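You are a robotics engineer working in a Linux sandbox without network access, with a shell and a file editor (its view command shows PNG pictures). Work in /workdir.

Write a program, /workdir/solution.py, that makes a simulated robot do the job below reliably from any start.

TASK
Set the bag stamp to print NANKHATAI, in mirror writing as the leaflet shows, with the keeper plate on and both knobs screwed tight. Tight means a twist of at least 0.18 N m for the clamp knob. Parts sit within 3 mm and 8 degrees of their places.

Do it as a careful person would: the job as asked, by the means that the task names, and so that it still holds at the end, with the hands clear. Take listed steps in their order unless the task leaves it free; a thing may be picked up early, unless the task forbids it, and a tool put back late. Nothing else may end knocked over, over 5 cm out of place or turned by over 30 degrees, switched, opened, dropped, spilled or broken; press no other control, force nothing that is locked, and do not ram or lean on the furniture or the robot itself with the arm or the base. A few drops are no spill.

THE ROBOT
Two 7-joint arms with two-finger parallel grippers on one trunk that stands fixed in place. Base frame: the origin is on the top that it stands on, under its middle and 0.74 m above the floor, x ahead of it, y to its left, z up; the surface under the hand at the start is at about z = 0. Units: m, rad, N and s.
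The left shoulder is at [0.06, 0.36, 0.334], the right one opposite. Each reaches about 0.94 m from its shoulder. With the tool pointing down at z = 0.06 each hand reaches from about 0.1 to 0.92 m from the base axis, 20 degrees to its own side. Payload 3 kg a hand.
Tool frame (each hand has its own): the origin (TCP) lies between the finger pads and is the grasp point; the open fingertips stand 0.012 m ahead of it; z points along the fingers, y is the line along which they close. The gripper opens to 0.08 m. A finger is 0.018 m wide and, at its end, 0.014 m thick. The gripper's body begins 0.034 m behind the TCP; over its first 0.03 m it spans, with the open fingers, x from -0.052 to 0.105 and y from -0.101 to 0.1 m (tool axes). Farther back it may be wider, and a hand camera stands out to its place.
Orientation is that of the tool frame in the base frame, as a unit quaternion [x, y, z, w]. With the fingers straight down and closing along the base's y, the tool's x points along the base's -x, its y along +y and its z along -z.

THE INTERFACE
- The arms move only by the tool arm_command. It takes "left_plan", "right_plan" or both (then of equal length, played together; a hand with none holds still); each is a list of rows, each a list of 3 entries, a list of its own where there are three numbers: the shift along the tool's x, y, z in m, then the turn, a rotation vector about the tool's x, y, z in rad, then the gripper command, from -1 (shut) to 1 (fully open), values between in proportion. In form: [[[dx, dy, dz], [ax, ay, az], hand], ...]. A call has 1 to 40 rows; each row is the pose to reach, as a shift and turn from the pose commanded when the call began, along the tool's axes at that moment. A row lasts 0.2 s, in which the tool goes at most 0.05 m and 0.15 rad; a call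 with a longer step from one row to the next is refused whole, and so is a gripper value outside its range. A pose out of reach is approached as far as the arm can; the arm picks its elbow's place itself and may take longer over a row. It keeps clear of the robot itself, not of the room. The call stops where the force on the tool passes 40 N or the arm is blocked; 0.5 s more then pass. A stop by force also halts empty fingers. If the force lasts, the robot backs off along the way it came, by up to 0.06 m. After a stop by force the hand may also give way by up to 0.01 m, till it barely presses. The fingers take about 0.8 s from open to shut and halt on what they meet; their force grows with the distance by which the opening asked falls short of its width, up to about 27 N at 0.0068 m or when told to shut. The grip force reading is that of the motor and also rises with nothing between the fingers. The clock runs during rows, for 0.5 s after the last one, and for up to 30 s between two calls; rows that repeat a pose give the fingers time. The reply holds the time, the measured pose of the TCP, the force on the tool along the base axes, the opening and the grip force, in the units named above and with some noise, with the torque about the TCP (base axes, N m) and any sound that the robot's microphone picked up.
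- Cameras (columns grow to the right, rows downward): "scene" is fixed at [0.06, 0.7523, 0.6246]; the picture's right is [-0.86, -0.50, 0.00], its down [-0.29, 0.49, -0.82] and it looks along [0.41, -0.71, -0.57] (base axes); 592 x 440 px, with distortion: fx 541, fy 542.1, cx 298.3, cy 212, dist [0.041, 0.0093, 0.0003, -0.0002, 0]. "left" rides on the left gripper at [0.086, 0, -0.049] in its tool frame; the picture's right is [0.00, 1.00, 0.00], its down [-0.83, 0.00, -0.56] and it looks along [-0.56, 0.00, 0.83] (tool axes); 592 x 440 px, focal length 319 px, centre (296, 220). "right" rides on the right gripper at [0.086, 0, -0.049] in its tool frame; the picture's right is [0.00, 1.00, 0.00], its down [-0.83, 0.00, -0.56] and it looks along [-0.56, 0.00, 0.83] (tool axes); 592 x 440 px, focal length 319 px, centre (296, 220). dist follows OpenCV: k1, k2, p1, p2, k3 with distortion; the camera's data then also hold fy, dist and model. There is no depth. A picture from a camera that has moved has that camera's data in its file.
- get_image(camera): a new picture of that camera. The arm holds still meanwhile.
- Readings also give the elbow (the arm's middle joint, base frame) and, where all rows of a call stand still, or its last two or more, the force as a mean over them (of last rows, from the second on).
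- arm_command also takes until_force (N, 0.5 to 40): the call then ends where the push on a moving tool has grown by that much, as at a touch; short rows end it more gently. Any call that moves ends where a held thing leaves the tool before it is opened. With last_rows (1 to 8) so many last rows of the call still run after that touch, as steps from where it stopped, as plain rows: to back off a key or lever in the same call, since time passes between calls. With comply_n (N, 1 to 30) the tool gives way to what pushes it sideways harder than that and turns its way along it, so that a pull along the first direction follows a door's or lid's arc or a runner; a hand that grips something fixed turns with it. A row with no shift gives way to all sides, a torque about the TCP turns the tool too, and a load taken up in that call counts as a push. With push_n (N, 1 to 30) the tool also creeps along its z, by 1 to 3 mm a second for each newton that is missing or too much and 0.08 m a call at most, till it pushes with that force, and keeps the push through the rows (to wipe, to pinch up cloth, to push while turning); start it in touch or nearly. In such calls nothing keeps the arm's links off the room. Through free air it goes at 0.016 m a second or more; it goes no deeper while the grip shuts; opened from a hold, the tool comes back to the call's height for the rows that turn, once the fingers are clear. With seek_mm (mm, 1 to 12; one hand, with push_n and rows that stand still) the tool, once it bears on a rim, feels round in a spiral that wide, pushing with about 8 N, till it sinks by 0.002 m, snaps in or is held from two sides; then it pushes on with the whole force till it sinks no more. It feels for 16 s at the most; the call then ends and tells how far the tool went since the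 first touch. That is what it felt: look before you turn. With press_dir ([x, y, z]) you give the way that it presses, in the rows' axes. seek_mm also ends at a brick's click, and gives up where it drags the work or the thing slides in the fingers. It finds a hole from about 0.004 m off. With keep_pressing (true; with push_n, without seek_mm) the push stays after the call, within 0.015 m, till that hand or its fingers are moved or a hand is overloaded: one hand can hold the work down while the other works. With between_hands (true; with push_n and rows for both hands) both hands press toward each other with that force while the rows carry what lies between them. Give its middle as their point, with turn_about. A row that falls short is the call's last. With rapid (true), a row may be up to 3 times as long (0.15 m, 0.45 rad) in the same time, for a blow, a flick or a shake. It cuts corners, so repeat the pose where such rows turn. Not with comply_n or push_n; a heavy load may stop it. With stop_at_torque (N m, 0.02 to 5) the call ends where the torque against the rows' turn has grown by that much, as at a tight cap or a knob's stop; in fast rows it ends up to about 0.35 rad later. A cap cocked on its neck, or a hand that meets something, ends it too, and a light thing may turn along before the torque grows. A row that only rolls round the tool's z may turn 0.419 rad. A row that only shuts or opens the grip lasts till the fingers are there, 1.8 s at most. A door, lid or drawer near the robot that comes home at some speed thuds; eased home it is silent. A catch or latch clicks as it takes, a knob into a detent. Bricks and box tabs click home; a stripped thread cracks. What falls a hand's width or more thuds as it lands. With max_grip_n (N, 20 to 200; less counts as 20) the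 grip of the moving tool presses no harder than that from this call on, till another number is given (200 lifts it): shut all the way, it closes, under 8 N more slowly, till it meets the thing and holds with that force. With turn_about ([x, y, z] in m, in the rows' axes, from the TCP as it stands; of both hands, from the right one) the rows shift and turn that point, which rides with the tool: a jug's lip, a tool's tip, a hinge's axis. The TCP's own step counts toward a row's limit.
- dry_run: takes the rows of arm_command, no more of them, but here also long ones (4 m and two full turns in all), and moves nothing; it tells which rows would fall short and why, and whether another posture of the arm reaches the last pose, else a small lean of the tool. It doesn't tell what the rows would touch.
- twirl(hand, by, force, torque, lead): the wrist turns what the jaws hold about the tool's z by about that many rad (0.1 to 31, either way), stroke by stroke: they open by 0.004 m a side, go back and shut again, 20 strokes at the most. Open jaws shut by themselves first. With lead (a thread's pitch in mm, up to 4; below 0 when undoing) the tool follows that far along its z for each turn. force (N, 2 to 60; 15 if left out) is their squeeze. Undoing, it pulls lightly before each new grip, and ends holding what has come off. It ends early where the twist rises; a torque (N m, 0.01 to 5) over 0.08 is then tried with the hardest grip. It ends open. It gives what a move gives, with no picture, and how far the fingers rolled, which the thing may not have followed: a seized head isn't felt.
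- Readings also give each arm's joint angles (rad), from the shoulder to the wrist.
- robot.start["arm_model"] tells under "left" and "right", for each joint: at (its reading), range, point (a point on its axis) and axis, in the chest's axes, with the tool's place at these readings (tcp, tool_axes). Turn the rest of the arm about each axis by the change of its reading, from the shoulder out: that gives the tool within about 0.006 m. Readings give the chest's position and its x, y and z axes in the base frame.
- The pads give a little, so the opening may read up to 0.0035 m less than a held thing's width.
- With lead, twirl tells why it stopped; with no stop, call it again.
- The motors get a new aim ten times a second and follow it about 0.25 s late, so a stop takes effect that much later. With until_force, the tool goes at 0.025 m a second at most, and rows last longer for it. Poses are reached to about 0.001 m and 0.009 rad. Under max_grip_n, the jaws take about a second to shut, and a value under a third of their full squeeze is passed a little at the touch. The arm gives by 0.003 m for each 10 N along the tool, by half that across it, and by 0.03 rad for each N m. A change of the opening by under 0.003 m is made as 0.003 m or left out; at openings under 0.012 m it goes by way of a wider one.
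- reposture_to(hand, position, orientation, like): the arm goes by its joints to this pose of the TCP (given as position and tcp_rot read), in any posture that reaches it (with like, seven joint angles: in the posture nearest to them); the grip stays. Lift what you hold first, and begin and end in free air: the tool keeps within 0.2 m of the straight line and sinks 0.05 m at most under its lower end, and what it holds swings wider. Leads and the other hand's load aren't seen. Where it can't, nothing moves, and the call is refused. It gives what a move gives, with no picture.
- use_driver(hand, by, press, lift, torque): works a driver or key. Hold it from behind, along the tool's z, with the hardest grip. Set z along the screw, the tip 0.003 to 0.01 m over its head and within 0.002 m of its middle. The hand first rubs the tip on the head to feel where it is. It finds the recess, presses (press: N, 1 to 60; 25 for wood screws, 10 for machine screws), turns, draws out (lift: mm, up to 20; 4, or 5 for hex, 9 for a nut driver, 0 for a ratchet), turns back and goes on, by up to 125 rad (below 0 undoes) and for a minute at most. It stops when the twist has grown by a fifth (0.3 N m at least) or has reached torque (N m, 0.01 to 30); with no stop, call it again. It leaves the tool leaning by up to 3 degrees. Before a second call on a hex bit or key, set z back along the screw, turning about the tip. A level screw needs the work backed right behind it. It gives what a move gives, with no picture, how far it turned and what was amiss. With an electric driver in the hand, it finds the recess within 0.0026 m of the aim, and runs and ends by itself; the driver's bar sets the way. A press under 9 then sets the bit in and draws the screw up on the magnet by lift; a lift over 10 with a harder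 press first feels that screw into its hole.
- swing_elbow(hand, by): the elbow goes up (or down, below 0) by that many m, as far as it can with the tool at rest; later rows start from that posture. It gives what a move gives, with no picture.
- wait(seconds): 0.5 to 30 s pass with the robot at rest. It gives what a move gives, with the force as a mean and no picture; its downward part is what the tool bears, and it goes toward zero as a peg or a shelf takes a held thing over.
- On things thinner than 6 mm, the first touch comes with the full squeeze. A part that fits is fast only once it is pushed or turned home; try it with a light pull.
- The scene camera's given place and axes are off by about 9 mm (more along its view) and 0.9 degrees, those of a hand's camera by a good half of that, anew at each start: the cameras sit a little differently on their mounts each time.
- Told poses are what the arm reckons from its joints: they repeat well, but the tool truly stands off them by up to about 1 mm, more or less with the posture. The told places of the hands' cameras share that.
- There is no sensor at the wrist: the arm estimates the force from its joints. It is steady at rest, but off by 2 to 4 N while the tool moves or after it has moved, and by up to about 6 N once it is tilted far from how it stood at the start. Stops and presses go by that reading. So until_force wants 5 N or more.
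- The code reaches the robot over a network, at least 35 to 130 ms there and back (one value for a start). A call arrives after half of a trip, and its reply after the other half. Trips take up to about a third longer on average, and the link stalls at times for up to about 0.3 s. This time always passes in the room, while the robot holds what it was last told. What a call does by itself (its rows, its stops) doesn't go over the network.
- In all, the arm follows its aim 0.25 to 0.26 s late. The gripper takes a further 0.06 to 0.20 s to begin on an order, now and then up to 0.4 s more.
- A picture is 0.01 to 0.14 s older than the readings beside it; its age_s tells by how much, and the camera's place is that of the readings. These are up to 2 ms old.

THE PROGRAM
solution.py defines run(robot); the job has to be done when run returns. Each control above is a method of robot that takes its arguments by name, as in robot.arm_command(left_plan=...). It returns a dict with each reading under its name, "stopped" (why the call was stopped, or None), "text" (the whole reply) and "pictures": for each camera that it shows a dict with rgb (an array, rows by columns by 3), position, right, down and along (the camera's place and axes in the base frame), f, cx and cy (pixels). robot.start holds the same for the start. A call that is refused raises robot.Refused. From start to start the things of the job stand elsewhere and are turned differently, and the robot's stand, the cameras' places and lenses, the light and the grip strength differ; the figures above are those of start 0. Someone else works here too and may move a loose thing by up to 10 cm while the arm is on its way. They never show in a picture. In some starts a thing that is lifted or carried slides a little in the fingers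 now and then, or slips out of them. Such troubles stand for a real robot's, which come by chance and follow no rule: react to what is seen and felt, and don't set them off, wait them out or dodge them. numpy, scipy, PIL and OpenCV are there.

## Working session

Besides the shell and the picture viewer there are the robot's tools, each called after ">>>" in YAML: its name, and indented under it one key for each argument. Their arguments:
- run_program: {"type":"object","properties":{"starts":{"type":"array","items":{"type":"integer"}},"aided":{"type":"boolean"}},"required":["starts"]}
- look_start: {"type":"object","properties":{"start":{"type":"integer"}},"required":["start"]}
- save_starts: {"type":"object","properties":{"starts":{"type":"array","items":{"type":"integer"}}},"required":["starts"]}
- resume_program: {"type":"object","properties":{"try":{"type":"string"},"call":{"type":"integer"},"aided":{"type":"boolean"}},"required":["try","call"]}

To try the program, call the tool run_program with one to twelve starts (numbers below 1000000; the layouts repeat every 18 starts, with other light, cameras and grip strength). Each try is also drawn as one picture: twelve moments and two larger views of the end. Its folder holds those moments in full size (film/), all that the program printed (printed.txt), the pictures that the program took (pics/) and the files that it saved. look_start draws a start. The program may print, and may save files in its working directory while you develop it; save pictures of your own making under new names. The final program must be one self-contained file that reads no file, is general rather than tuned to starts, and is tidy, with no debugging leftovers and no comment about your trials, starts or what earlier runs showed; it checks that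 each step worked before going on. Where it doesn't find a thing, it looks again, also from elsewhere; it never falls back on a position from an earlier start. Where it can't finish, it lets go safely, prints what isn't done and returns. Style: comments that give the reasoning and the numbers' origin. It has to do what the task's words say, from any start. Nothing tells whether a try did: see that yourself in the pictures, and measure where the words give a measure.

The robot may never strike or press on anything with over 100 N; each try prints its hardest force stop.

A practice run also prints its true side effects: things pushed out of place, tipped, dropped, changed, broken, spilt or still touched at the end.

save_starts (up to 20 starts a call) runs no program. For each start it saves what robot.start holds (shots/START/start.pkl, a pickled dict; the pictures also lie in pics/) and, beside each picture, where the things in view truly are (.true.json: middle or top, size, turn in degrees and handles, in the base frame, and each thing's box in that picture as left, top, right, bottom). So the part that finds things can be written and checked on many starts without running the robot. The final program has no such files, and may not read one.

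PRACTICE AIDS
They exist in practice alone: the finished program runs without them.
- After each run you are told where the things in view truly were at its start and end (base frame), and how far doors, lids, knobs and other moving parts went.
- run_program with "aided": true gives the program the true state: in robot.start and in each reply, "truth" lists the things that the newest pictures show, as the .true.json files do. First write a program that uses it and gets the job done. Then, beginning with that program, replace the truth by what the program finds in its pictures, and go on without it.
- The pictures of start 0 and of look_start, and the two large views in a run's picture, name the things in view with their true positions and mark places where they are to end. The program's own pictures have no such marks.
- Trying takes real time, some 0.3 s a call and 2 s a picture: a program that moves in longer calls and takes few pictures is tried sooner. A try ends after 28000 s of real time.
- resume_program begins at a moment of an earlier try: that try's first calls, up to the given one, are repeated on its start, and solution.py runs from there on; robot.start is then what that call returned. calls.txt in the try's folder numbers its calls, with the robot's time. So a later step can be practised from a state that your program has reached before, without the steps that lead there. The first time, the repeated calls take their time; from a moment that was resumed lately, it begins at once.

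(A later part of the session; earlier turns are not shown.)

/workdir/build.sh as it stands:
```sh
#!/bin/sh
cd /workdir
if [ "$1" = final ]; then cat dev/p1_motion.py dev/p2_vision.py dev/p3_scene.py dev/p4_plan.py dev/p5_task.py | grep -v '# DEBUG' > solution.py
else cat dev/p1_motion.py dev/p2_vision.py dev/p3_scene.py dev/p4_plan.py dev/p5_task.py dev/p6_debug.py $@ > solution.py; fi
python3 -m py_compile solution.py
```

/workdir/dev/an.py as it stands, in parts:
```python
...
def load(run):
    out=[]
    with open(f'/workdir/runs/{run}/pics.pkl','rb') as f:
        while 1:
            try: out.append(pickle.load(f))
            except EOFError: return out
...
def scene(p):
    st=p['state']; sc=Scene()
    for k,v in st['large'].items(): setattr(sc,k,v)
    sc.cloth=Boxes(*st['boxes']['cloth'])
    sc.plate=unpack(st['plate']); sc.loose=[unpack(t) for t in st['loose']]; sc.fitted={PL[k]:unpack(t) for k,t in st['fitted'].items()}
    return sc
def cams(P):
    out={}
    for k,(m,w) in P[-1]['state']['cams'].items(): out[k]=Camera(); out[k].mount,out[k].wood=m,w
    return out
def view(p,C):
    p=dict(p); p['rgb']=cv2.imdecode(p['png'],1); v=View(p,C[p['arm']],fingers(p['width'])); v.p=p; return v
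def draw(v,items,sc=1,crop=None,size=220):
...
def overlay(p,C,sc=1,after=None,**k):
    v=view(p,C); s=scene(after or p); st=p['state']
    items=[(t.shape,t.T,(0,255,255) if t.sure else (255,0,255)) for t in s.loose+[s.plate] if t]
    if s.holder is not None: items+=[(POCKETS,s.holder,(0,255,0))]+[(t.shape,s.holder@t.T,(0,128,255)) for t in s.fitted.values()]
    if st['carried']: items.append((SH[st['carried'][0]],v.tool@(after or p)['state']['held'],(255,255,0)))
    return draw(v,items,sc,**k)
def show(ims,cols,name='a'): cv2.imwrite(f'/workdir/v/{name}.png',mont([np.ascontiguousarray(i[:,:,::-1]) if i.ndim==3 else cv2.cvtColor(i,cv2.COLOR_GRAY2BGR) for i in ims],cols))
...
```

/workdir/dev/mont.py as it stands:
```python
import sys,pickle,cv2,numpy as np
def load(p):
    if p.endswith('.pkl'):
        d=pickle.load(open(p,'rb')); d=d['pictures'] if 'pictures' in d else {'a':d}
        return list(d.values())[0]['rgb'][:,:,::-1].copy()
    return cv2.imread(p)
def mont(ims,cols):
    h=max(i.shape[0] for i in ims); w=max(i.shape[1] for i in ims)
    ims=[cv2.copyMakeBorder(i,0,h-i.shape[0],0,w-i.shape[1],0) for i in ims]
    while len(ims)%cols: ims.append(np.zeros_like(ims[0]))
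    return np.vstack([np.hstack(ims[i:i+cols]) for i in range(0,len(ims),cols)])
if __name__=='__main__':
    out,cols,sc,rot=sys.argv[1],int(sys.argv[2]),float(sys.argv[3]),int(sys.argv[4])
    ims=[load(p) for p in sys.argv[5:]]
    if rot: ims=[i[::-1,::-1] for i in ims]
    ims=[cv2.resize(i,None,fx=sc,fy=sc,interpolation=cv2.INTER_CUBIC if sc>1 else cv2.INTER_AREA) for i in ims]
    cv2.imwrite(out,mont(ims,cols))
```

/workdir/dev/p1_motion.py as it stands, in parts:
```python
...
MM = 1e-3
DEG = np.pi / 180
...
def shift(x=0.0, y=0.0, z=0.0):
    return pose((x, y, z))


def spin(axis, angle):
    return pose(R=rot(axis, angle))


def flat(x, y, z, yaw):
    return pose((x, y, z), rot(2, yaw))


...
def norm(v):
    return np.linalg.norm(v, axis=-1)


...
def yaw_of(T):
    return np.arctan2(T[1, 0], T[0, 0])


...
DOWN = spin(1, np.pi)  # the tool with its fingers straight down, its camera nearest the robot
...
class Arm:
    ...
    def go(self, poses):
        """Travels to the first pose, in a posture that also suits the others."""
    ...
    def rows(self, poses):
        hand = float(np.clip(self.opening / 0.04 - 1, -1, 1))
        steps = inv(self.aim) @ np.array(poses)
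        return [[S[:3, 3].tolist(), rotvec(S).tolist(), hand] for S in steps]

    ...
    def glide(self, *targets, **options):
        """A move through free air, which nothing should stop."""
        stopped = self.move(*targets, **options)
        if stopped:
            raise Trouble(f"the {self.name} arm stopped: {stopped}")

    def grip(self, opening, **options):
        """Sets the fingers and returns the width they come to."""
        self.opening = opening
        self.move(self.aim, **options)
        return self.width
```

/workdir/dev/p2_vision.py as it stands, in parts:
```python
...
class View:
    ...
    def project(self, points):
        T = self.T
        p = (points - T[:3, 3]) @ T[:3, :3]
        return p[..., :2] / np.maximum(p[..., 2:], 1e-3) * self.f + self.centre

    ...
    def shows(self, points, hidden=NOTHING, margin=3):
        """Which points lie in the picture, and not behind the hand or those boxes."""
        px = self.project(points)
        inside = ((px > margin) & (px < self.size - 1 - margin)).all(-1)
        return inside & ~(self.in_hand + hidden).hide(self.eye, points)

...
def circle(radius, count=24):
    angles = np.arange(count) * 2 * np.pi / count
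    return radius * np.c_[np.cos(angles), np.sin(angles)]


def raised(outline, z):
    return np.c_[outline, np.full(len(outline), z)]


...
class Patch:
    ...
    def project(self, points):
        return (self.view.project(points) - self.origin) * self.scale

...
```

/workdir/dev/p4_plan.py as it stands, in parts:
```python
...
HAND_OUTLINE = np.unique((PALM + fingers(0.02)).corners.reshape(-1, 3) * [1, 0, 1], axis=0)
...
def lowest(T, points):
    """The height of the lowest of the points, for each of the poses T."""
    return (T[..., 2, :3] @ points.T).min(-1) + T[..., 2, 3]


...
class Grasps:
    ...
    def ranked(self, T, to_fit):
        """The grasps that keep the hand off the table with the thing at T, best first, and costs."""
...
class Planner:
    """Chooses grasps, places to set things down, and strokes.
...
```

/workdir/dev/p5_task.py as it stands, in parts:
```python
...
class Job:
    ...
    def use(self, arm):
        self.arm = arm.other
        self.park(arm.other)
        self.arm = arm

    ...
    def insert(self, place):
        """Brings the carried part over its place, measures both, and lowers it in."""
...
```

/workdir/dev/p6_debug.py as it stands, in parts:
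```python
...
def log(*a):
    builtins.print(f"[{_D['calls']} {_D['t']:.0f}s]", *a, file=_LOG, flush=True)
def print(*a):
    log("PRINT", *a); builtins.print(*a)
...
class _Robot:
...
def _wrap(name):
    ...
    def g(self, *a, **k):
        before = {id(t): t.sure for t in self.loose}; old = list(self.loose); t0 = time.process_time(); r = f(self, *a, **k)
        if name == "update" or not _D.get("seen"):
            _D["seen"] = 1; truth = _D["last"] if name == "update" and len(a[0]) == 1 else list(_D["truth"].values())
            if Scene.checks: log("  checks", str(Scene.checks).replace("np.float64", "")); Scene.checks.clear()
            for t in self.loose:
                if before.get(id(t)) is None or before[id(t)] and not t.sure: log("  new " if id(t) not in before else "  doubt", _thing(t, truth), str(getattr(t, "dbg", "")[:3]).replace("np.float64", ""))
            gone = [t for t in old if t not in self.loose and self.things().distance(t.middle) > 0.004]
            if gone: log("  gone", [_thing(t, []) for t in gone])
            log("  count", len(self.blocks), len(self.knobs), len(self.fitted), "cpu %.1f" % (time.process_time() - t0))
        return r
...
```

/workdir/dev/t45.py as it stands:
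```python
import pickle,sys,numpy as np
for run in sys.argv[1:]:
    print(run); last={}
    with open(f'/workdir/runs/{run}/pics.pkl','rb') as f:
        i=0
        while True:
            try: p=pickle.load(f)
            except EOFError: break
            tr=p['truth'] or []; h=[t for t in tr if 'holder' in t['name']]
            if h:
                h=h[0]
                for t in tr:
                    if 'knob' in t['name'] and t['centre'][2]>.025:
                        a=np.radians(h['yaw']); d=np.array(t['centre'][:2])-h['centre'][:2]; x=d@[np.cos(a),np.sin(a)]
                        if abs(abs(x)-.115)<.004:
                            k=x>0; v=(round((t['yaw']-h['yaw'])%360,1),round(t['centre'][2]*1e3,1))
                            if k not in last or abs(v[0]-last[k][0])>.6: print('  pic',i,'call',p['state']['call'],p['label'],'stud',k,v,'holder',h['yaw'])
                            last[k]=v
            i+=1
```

```bash
cd /workdir; export OMP_NUM_THREADS=1; cat > dev/t49.py <<'E'
import sys; sys.path.insert(0,'/workdir/dev')
from an import *
ims=[]
for s,i in ((40,99),(44,85),(51,104)):
    P=load(f'026_start{s}'); C=cams(P); sc=scene(P[i+2]); ims+=[overlay(P[j],C,1,P[i+2]) for j in (i,i+1)]
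    tr=[t for t in P[i]['truth'] if 'plate' in t['name']]; print(tr[0]['centre'],tr[0]['yaw'],tr[0].get('tilt'))
    T=sc.plate.T; print(T[:3,3]*1e3,yaw_of(T)/DEG,np.arccos(T[2,2])/DEG)
    pl=Planner(sc); g=pl.grasps['brass']; print(g.ranked(T,True), lowest(T@g.T,HAND_OUTLINE)[::4]*1e3)
show(ims,4)
E
python3 dev/t49.py
```

```text
[0.352, -0.085, 0.002] 11.0 0
[351.7  -84.65  -0.39] 11.148021011964865 1.0731768324341125e-05
(array([], dtype=int64), array([], dtype=float64)) [-5.39 -5.39 -3.39 -3.39 -1.39 -1.39  0.61  0.61]
[0.373, -0.277, 0.002] -10.0 0
[ 374.03 -277.33   -1.37] 170.39797689043087 1.5812109207457903e-05
(array([], dtype=int64), array([], dtype=float64)) [-6.37 -6.37 -4.37 -4.37 -2.37 -2.37 -0.37 -0.37]
[0.36, -0.111, 0.01] 3.0 0
[ 360.43 -110.21    7.77] 2.5930031409513137 2.3737364141224494e-05
(array([ 1,  0,  9,  8, 17, 16,  5,  4,  3,  2, 24, 25, 13, 12, 11, 10, 21, 20, 19, 18, 29, 28, 27, 26,  6,  7, 15, 14, 23, 22, 30, 31]), array([0. , 0. , 0.6, 0.6, 1.2, 1.2, 1.4, 1.4, 1.6, 1.6, 1.8, 1.8, 2. , 2. , 2.2, 2.2, 2.6, 2.6, 2.8, 2.8, 3.2, 3.2, 3.4, 3.4, 3.4, 3.4, 4. , 4. , 4.6, 4.6, 5.2, 5.2])) [2.77 2.77 4.77 4.77 6.77 6.77 8.77 8.77]
```

View /workdir/v/a.png

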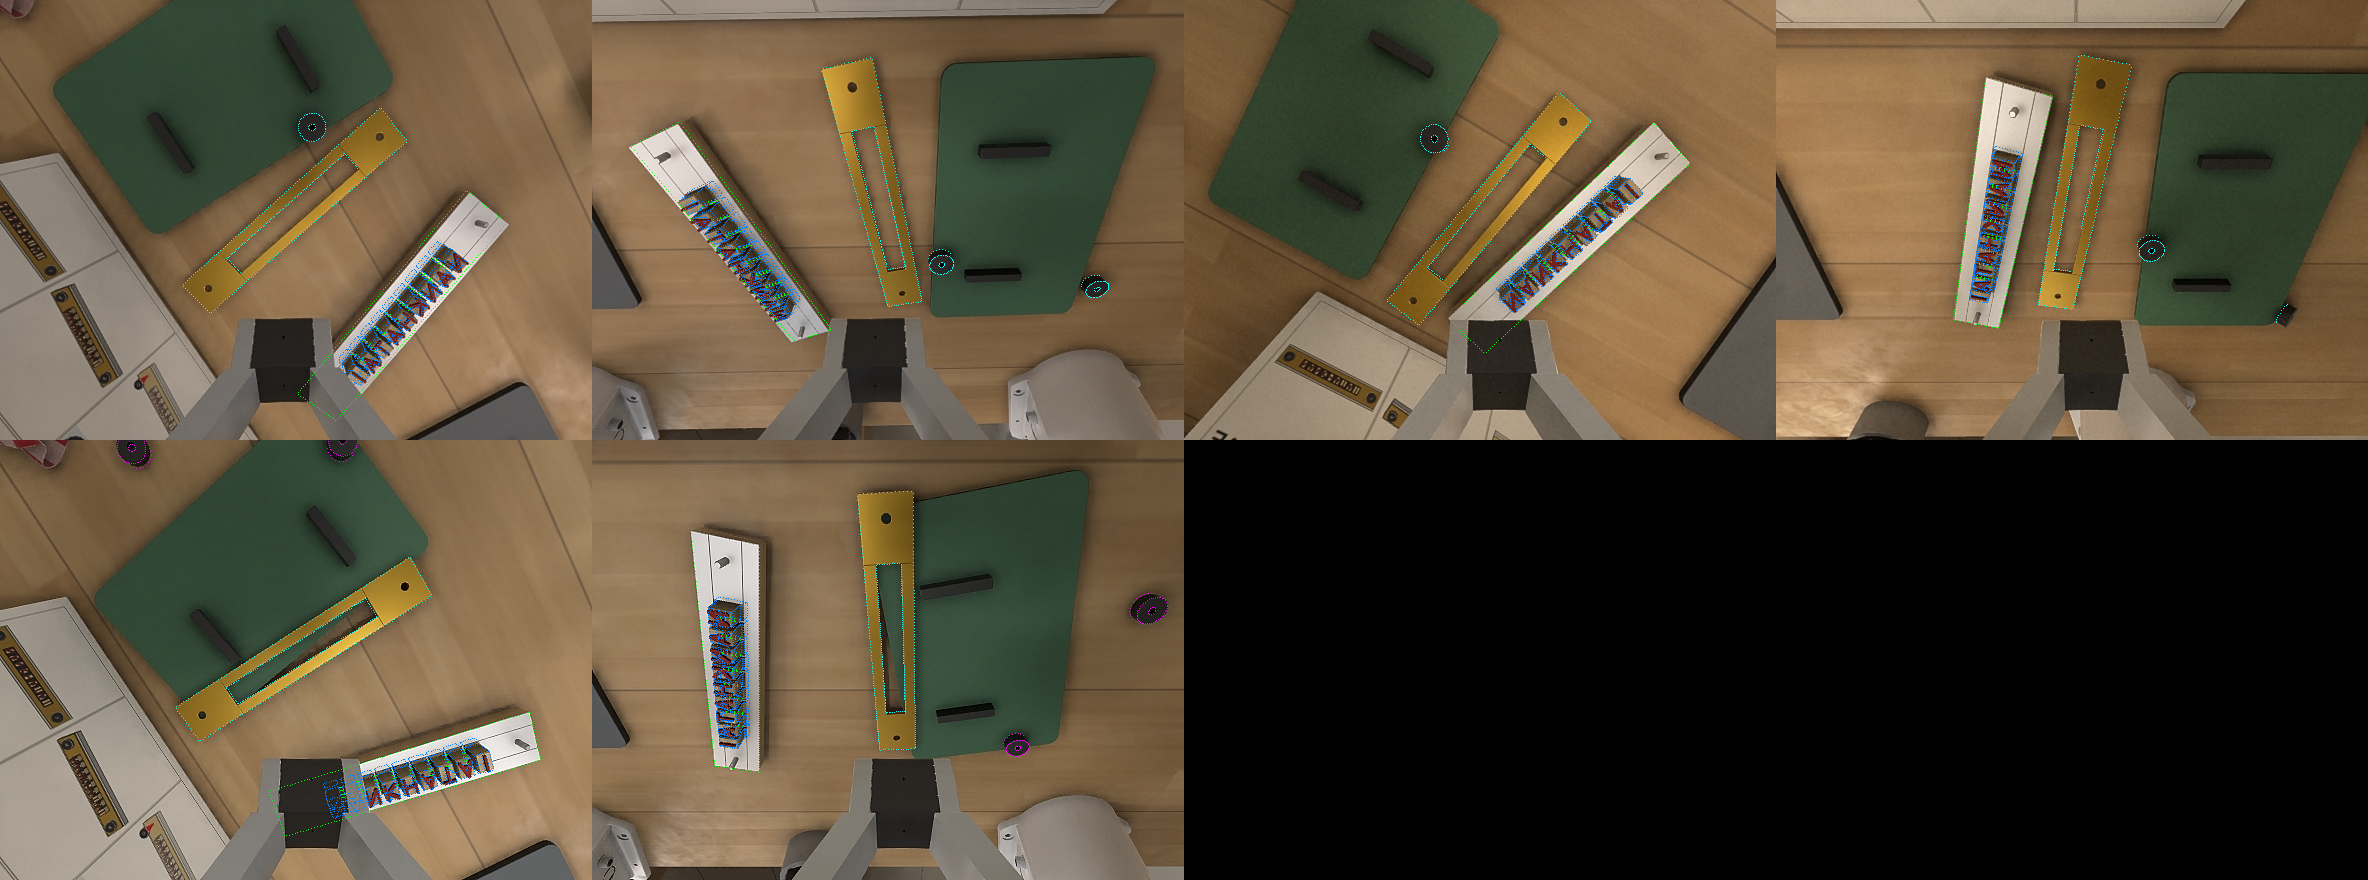

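```bash
cd /workdir; export OMP_NUM_THREADS=1; cat > dev/t50.py <<'E'
import sys; sys.path.insert(0,'/workdir/dev')
from an import *
P=load('026_start42'); C=cams(P); c=[]
pt=np.array([.134,.331,.007])
for i,p in enumerate(P):
    if p['state']['call']<300: continue
    v=view(p,C)
    if v.shows(pt[None],margin=40)[0] and norm(v.eye-pt)<.33: c.append((norm(v.eye-pt),i,v))
    if len(c)>5: break
ims=[]
for d,i,v in c:
    im=draw(v,[],1); print(i,d,v.eye)
    for r,z,col in ((60,0,(255,0,0)),(70,0,(0,255,0)),(80,0,(0,0,255)),(55,140,(255,255,0))):
        for q in v.project(raised(circle(r,72),z)*MM+[.06,.36,0]): cv2.circle(im,tuple(np.rint(q).clip(-9e3,9e3).astype(int).tolist()),1,col,-1)
    ims.append(im)
show(ims,3)
E
python3 dev/t50.py
```

```text
63 0.19198962474864883 [0.29 0.3  0.11]
66 0.2750714775424957 [0.17 0.35 0.28]
67 0.315201829488057 [0.34 0.23 0.23]
70 0.21088586657082434 [0.29 0.29 0.14]
71 0.2274419166309933 [0.3  0.33 0.16]
72 0.24589412956629775 [0.31 0.3  0.17]
```

View /workdir/v/a.png

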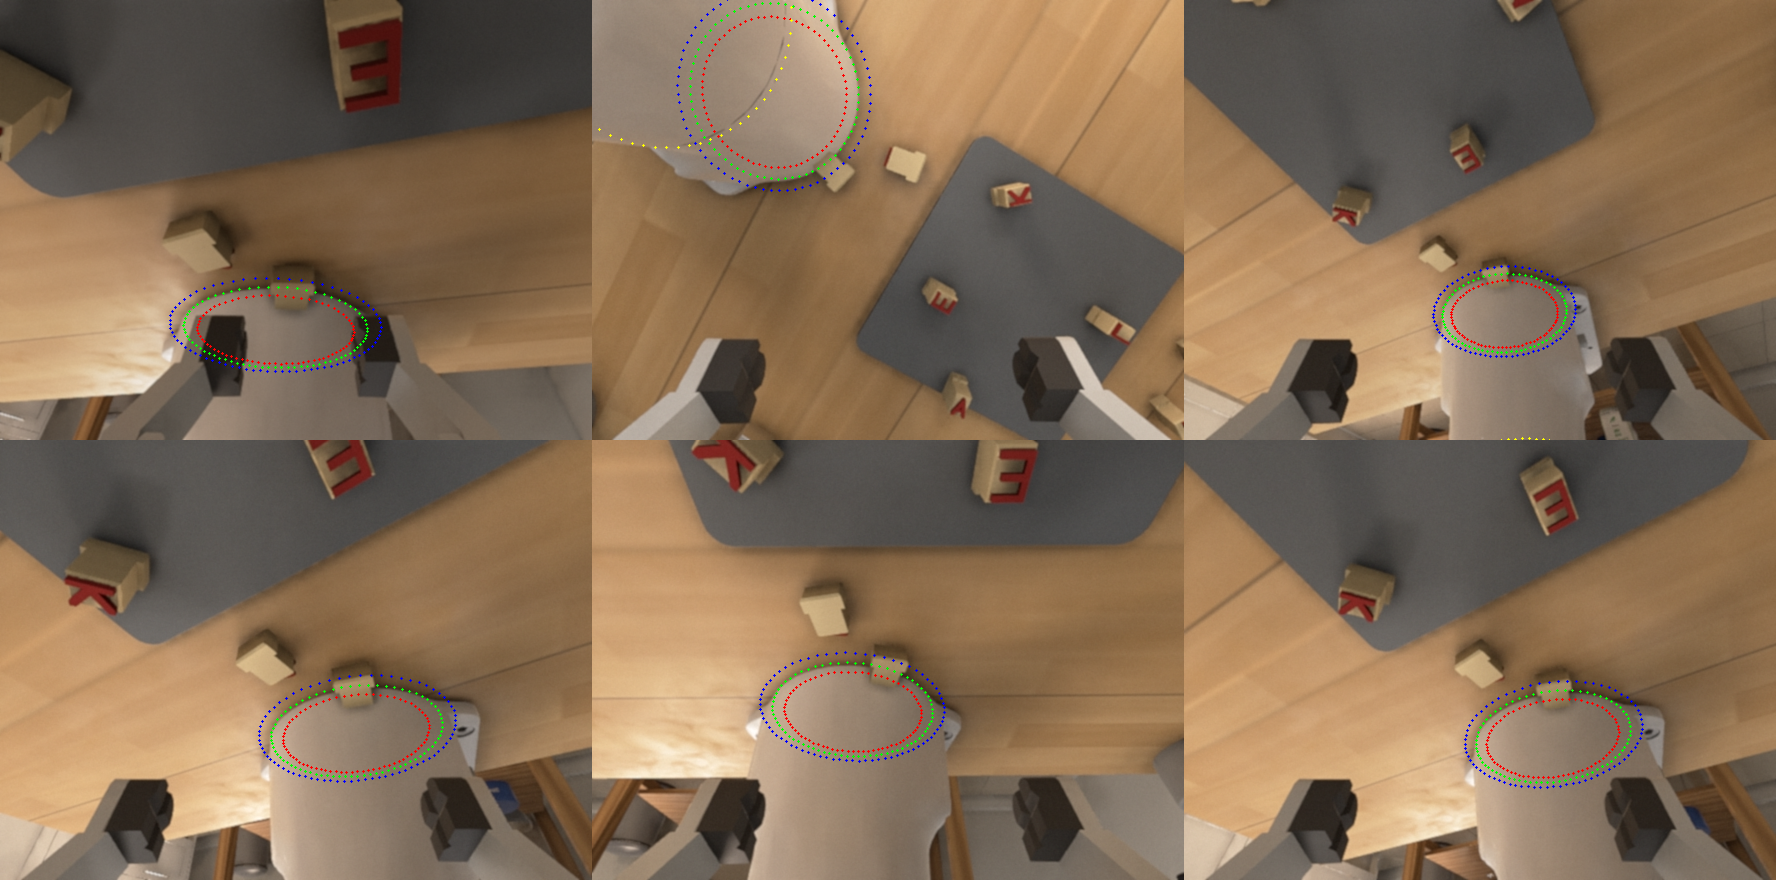

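```bash
cd /workdir; cat > dev/e31.py <<'E'


def run(robot):
    job = Job(robot); sc = job.scene
    sc.leaflet = flat(0.53, -0.07, 0, 0)
    for arm in (job.left, job.right):
        arm.glide(shift(z=max(0.38 - arm.T[2, 3], 0)) @ arm.aim, step=0.045)
    for arm in (job.right, job.left):
        job.use(arm); arm.grip(0.03)
        for az, tilt in ((-20, 0), (-20, -28), (-20, 30), (-20, 52), (20, -28), (20, 52), (-50, 52)):
            # az: direction from the column's axis; the tool leans outward by |tilt|
            yaw = az * DEG + (np.pi if tilt <= 0 else 0)
            for yaw in (az * DEG, az * DEG + np.pi):
                R = spin(2, yaw) @ DOWN @ spin(1, tilt * DEG)
                if R[:2, 2] @ [np.cos(az * DEG), np.sin(az * DEG)] > 0.01: continue
                at = lambda r, z: shift(0.06 + r * np.cos(az * DEG), 0.36 + r * np.sin(az * DEG), z) @ R
                try: arm.go([at(0.2, 0.11), at(0.16, 0.07)])
                except Trouble as t: log(arm.name, az, tilt, round(yaw / DEG), t); continue
                out = []
                for r in (0.13, 0.12, 0.11, 0.1, 0.09, 0.08, 0.07):
                    rep = job.robot.r.dry_run(**{f"{arm.name}_plan": arm.rows([at(r, 0.07), at(r, 0.015)])})
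                    if "fall short" in rep["text"]: out.append((r, rep["text"][:260])); break
                log(arm.name, az, tilt, round(yaw / DEG), out)
E
./build.sh dev/e31.py
```

```text
(no output)
```

>>> run_program:
  starts: [6]
  aided: true

```text
start 6: the program ran to its end; ended at 38 s after 34 calls; force stops 0; side effects: none; picture: runs/027_start6/film.png
truly, at the start (base frame, m): stamp holder middle [0.306, 0.034, 0.017], turned -9.0 degrees; letter n block middle [0.232, 0.412, 0.024], turned 160.0 degrees; letter a block middle [0.184, 0.366, 0.007], turned 150.0 degrees; letter n block middle [0.195, 0.315, 0.007], turned -154.0 degrees; letter k block middle [0.271, 0.386, 0.024], turned -48.0 degrees; letter h block middle [0.484, 0.35, 0.007], turned -129.0 degrees; letter a block middle [0.325, 0.214, 0.024], turned 9.0 degrees; letter t block middle [0.188, 0.223, 0.011], turned -90.0 degrees; letter a block middle [0.326, 0.388, 0.024], turned -136.0 degrees; letter i block middle [0.471, 0.246, 0.007], turned -77.0 degrees; keeper plate middle [0.349, -0.244, 0.022], turned 3.0 degrees; clamp knob middle [0.262, -0.19, 0.014], turned -58.0 degrees; clamp knob middle [0.307, -0.312, 0.014], turned -34.0 degrees; stamp leaflet middle [0.622, -0.07, 0.133], turned -92.0 degrees; letter l block middle [0.405, 0.335, 0.024], turned -90.0 degrees; letter board middle [0.335, 0.31, 0.004], turned -90.0 degrees
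truly, at the end (base frame, m): stamp holder middle [0.306, 0.034, 0.017], turned -9.0 degrees; letter n block middle [0.232, 0.412, 0.024], turned 160.0 degrees; letter a block middle [0.184, 0.366, 0.007], turned 150.0 degrees; letter n block middle [0.195, 0.315, 0.007], turned -154.0 degrees; letter h block middle [0.484, 0.35, 0.007], turned -129.0 degrees; letter i block middle [0.471, 0.246, 0.007], turned -77.0 degrees; keeper plate middle [0.349, -0.244, 0.022], turned 3.0 degrees; clamp knob middle [0.262, -0.19, 0.014], turned -58.0 degrees; clamp knob middle [0.307, -0.312, 0.014], turned -34.0 degrees; letter board middle [0.335, 0.31, 0.004], turned -90.0 degrees; red towel middle [0.47, -0.484, 0.021], its own corners [[0.528, -0.578, 0.004], [0.454, -0.511, 0.001], [0.38, -0.479, 0.005], [0.515, -0.42, 0.007]], 20% lying open
```

```bash
cd /workdir; cut -c1-330 runs/027_start6/log.txt
```

```text
[0 0s] clock 00:54:17 cpu 5 rss 245
[4 10s] right -20 0 -20 the right arm finds no way to [0.25 0.29 0.11]
[4 10s] right -20 0 160 the right arm finds no way to [0.25 0.29 0.11]
[6 13s] right -20 -28 160 [(0.12, "right hand would fall short: row 1, 2 (row 1: the arm would meet the robot's body; short by 0.01 m and 0.0 rad; no clear posture reaches the last pose from here; it does with the tool turned by [-0.087, 0.227, 0.087] rad about the base axes)")]
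[6 13s] right -20 30 -20 the right arm finds no way to [0.25 0.29 0.11]
[8 18s] right -20 52 -20 [(0.12, "right hand would fall short: row 2 (row 2: the arm would meet the robot's body; short by 0.032 m and 0.0 rad; no clear posture reaches the last pose from here; it does with the tool turned by [-0.052, 0.209, 0.14] rad about the base axes)")]
[8 18s] right 20 -28 200 the right arm finds no way to [0.25 0.43 0.11]
[8 18s] right 20 52 20 the right arm finds no way to [0.25 0.43 0.11]
[10 20s] right -50 52 -50 [(0.12, "right hand would fall short: row 2 (row 2: the arm would meet the robot's body; short by 0.033 m and 0.0 rad; no clear posture reaches the last pose from here; it does with the tool turned by [0.07, 0.209, 0.14] rad about the base axes)")]
[15 30s] left -20 0 -20 the left arm finds no way to [0.25 0.29 0.11]
[15 30s] left -20 0 160 the left arm finds no way to [0.25 0.29 0.11]
[15 30s] left -20 -28 160 the left arm finds no way to [0.25 0.29 0.11]
[15 30s] left -20 30 -20 the left arm finds no way to [0.25 0.29 0.11]
[17 32s] left -20 52 -20 [(0.12, "left hand would fall short: row 2 (row 2: the arm would meet the robot's body; short by 0.032 m and 0.0 rad; no clear posture reaches the last pose from here; it does with the tool turned by [-0.052, 0.209, 0.14] rad about the base axes)")]
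[17 32s] left 20 -28 200 the left arm finds no way to [0.25 0.43 0.11]
[19 34s] left 20 52 20 [(0.11, "left hand would fall short: row 1, 2 (row 1: the arm would meet the robot's body; short by 0.005 m and 0.0 rad; no clear posture reaches the last pose from here; it does with the tool turned by [-0.175, 0.14, 0.14] rad about the base axes)")]
[21 38s] left -50 52 -50 [(0.12, "left hand would fall short: row 2 (row 2: the arm would meet the robot's body; short by 0.033 m and 0.0 rad; no clear posture reaches the last pose from here; it does with the tool turned by [0.07, 0.209, 0.14] rad about the base axes)")]
```

```bash
cd /workdir; export OMP_NUM_THREADS=1; grep -h "knob \[\|stuck\|knob . is on" runs/026_start36/log.txt | sed 's/np.float64//g' | cut -c1-200; python3 dev/t45.py 026_start36 026_start38 026_start39 026_start48 026_start53 | cut -c1-100
```

```text
[575 882s] take knob [ 0.3  -0.25  0.01] right c1.7 w25/35 tilt -0 roll -0 at [ 0.  0. 16.] low 12.0
[615 942s] knob [(0.36, 25, (21.5)), (0.43, 30, (23.7)), (0.97, 67, (27.6)), (0.97, 67, (27.9)), (0.96, 66, (28.2))] [114.62  -0.26  27.53]
[689 1070s] knob [(0.37, 26, (22.0)), (0.39, 27, (23.8)), (0.49, 34, (24.9)), (0.31, 22, (26.5)), (0.48, 33, (27.8))] [115.87  -0.7   24.86]
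[696 1084s] PRINT knob 1 is stuck short of the plate
[708 1107s] knob [(0.82, 49, (23.2)), (0.85, 51, (24.2)), (0.85, 51, (24.9)), (0.85, 51, (25.7)), (0.87, 52, (26.6))] [115.09  -0.82  26.71]
[725 1135s] knob [(0.9, 63, (22.0)), (0.9, 63, (22.3)), (0.9, 63, (22.6)), (0.24, 17, (25.9)), (0.29, 20, (27.3))] [115.25  -0.83  22.01]
[739 1155s] knob [(0.93, 65, (21.9)), (0.93, 65, (22.2)), (0.37, 26, (23.5)), (0.26, 18, (26.1)), (0.16, 11, (27.9))] [115.53  -1.5   21.95]
[745 1168s] knob 1 is on
[745 1168s] take knob [ 0.27 -0.37  0.01] right c2.0 w25/35 tilt 0 roll 0 at [ 0.  0. 14.] low 10.0
[780 1225s] take knob [ 0.47 -0.23  0.01] right c0.7 w25/35 tilt -0 roll 0 at [ 0.  0. 16.] low 4.0
[819 1286s] knob [(0.9, 63, (20.9)), (0.91, 64, (21.2)), (0.43, 30, (24.7)), (0.34, 24, (28.1)), (0.41, 29, (29.3))] [-115.62   -0.71   20.99]
[905 1435s] knob [(0.81, 57, (20.7)), (0.4, 28, (22.9)), (0.39, 27, (26.0)), (0.36, 25, (28.1)), (0.37, 26, (28.5))] [-115.58   -1.01   20.43]
[912 1449s] knob 2 is on
026_start36
  pic 107 call 591 insert stud False (268.0, 89.0) holder 152.0
  pic 111 call 689 screw stud False (219.0, 28.0) holder 151.0
  pic 118 call 739 screw stud False (218.0, 28.0) holder 151.0
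  pic 127 call 794 insert stud True (15.0, 89.0) holder 151.0
  pic 131 call 905 screw stud False (219.0, 28.0) holder 151.0
  pic 131 call 905 screw stud True (249.0, 28.0) holder 151.0
026_start38
  pic 86 call 496 insert stud True (349.0, 89.0) holder -19.0
  pic 87 call 503 release stud True (350.0, 34.0) holder -19.0
  pic 90 call 591 screw stud True (317.0, 28.0) holder -19.0
  pic 92 call 612 insert stud False (44.0, 87.0) holder -19.0
  pic 96 call 711 screw stud False (11.0, 28.0) holder -19.0
026_start39
  pic 108 call 611 insert stud False (275.0, 88.0) holder 8.0
  pic 112 call 710 screw stud False (239.0, 28.0) holder 8.0
  pic 118 call 756 insert stud True (26.0, 89.0) holder 8.0
  pic 122 call 859 screw stud True (348.0, 28.0) holder 8.0
026_start48
  pic 109 call 591 insert stud False (358.0, 89.0) holder 154.0
  pic 113 call 686 screw stud False (305.0, 28.0) holder 153.0
  pic 115 call 711 insert stud True (43.0, 89.0) holder 153.0
  pic 119 call 810 screw stud True (349.0, 28.0) holder 153.0
026_start53
  pic 79 call 436 insert stud False (284.0, 90.0) holder 46.0
  pic 83 call 537 screw stud False (239.0, 28.0) holder 45.0
  pic 92 call 593 insert stud True (262.0, 89.0) holder 45.0
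  pic 93 call 600 release stud True (261.0, 34.0) holder 46.0
  pic 96 call 688 screw stud True (215.0, 28.0) holder 46.0
```

```bash
cd /workdir; ls; ls dev; wc -l dev/p*.py; cat build.sh
```

```text
__pycache__
build.sh
dev
lg.sh
pics
runs
shots
solution.py
start0
v
_res.py
an.py
bak025
base.py
cal0.pkl
cal1.pkl
data.py
e1.py
e2.py
e20.py
e21.py
e22.py
e23.py
e24.py
e25.py
e3.py
e30.py
e31.py
e4.py
e5.py
e6.py
e7.py
env.py
fake.py
found.pkl
good025.py
meas.py
mont.py
p1_motion.py
p2_old.py
p2_vision.bak
p2_vision.py
p2a.py
p3_old.py
p3_scene.bak
p3_scene.py
p4_grip.bak
p4_old.py
p4_plan.py
p5_grip.bak
p5_task.py
p6_debug.py
resume.py
sh.py
sub.py
t1.py
t10.py
t11.py
t12.py
t13.py
t14.py
t15.py
t16.py
t17.py
t18.py
t19.py
t2.py
t20.py
t21.py
t22.py
t23.py
t24.py
t25.py
t26.py
t27.py
t28.py
t3.py
t30.py
t31.py
t32.py
t33.py
t34.py
t35.py
t36.py
t37.py
t38.py
t39.py
t4.py
t40.py
t41.py
t42.py
t43.py
t44.py
t45.py
t46.py
t47.py
t48.py
t49.py
t5.py
t50.py
t6.py
t7.py
t8.py
t9.py
   521 dev/p1_motion.py
   556 dev/p2_old.py
   649 dev/p2_vision.py
   196 dev/p2a.py
   213 dev/p3_old.py
   352 dev/p3_scene.py
   231 dev/p4_old.py
   327 dev/p4_plan.py
   619 dev/p5_task.py
    69 dev/p6_debug.py
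  3733 total
#!/bin/sh
cd /workdir
if [ "$1" = final ]; then cat dev/p1_motion.py dev/p2_vision.py dev/p3_scene.py dev/p4_plan.py dev/p5_task.py | grep -v '# DEBUG' > solution.py
else cat dev/p1_motion.py dev/p2_vision.py dev/p3_scene.py dev/p4_plan.py dev/p5_task.py dev/p6_debug.py $@ > solution.py; fi
python3 -m py_compile solution.py
```

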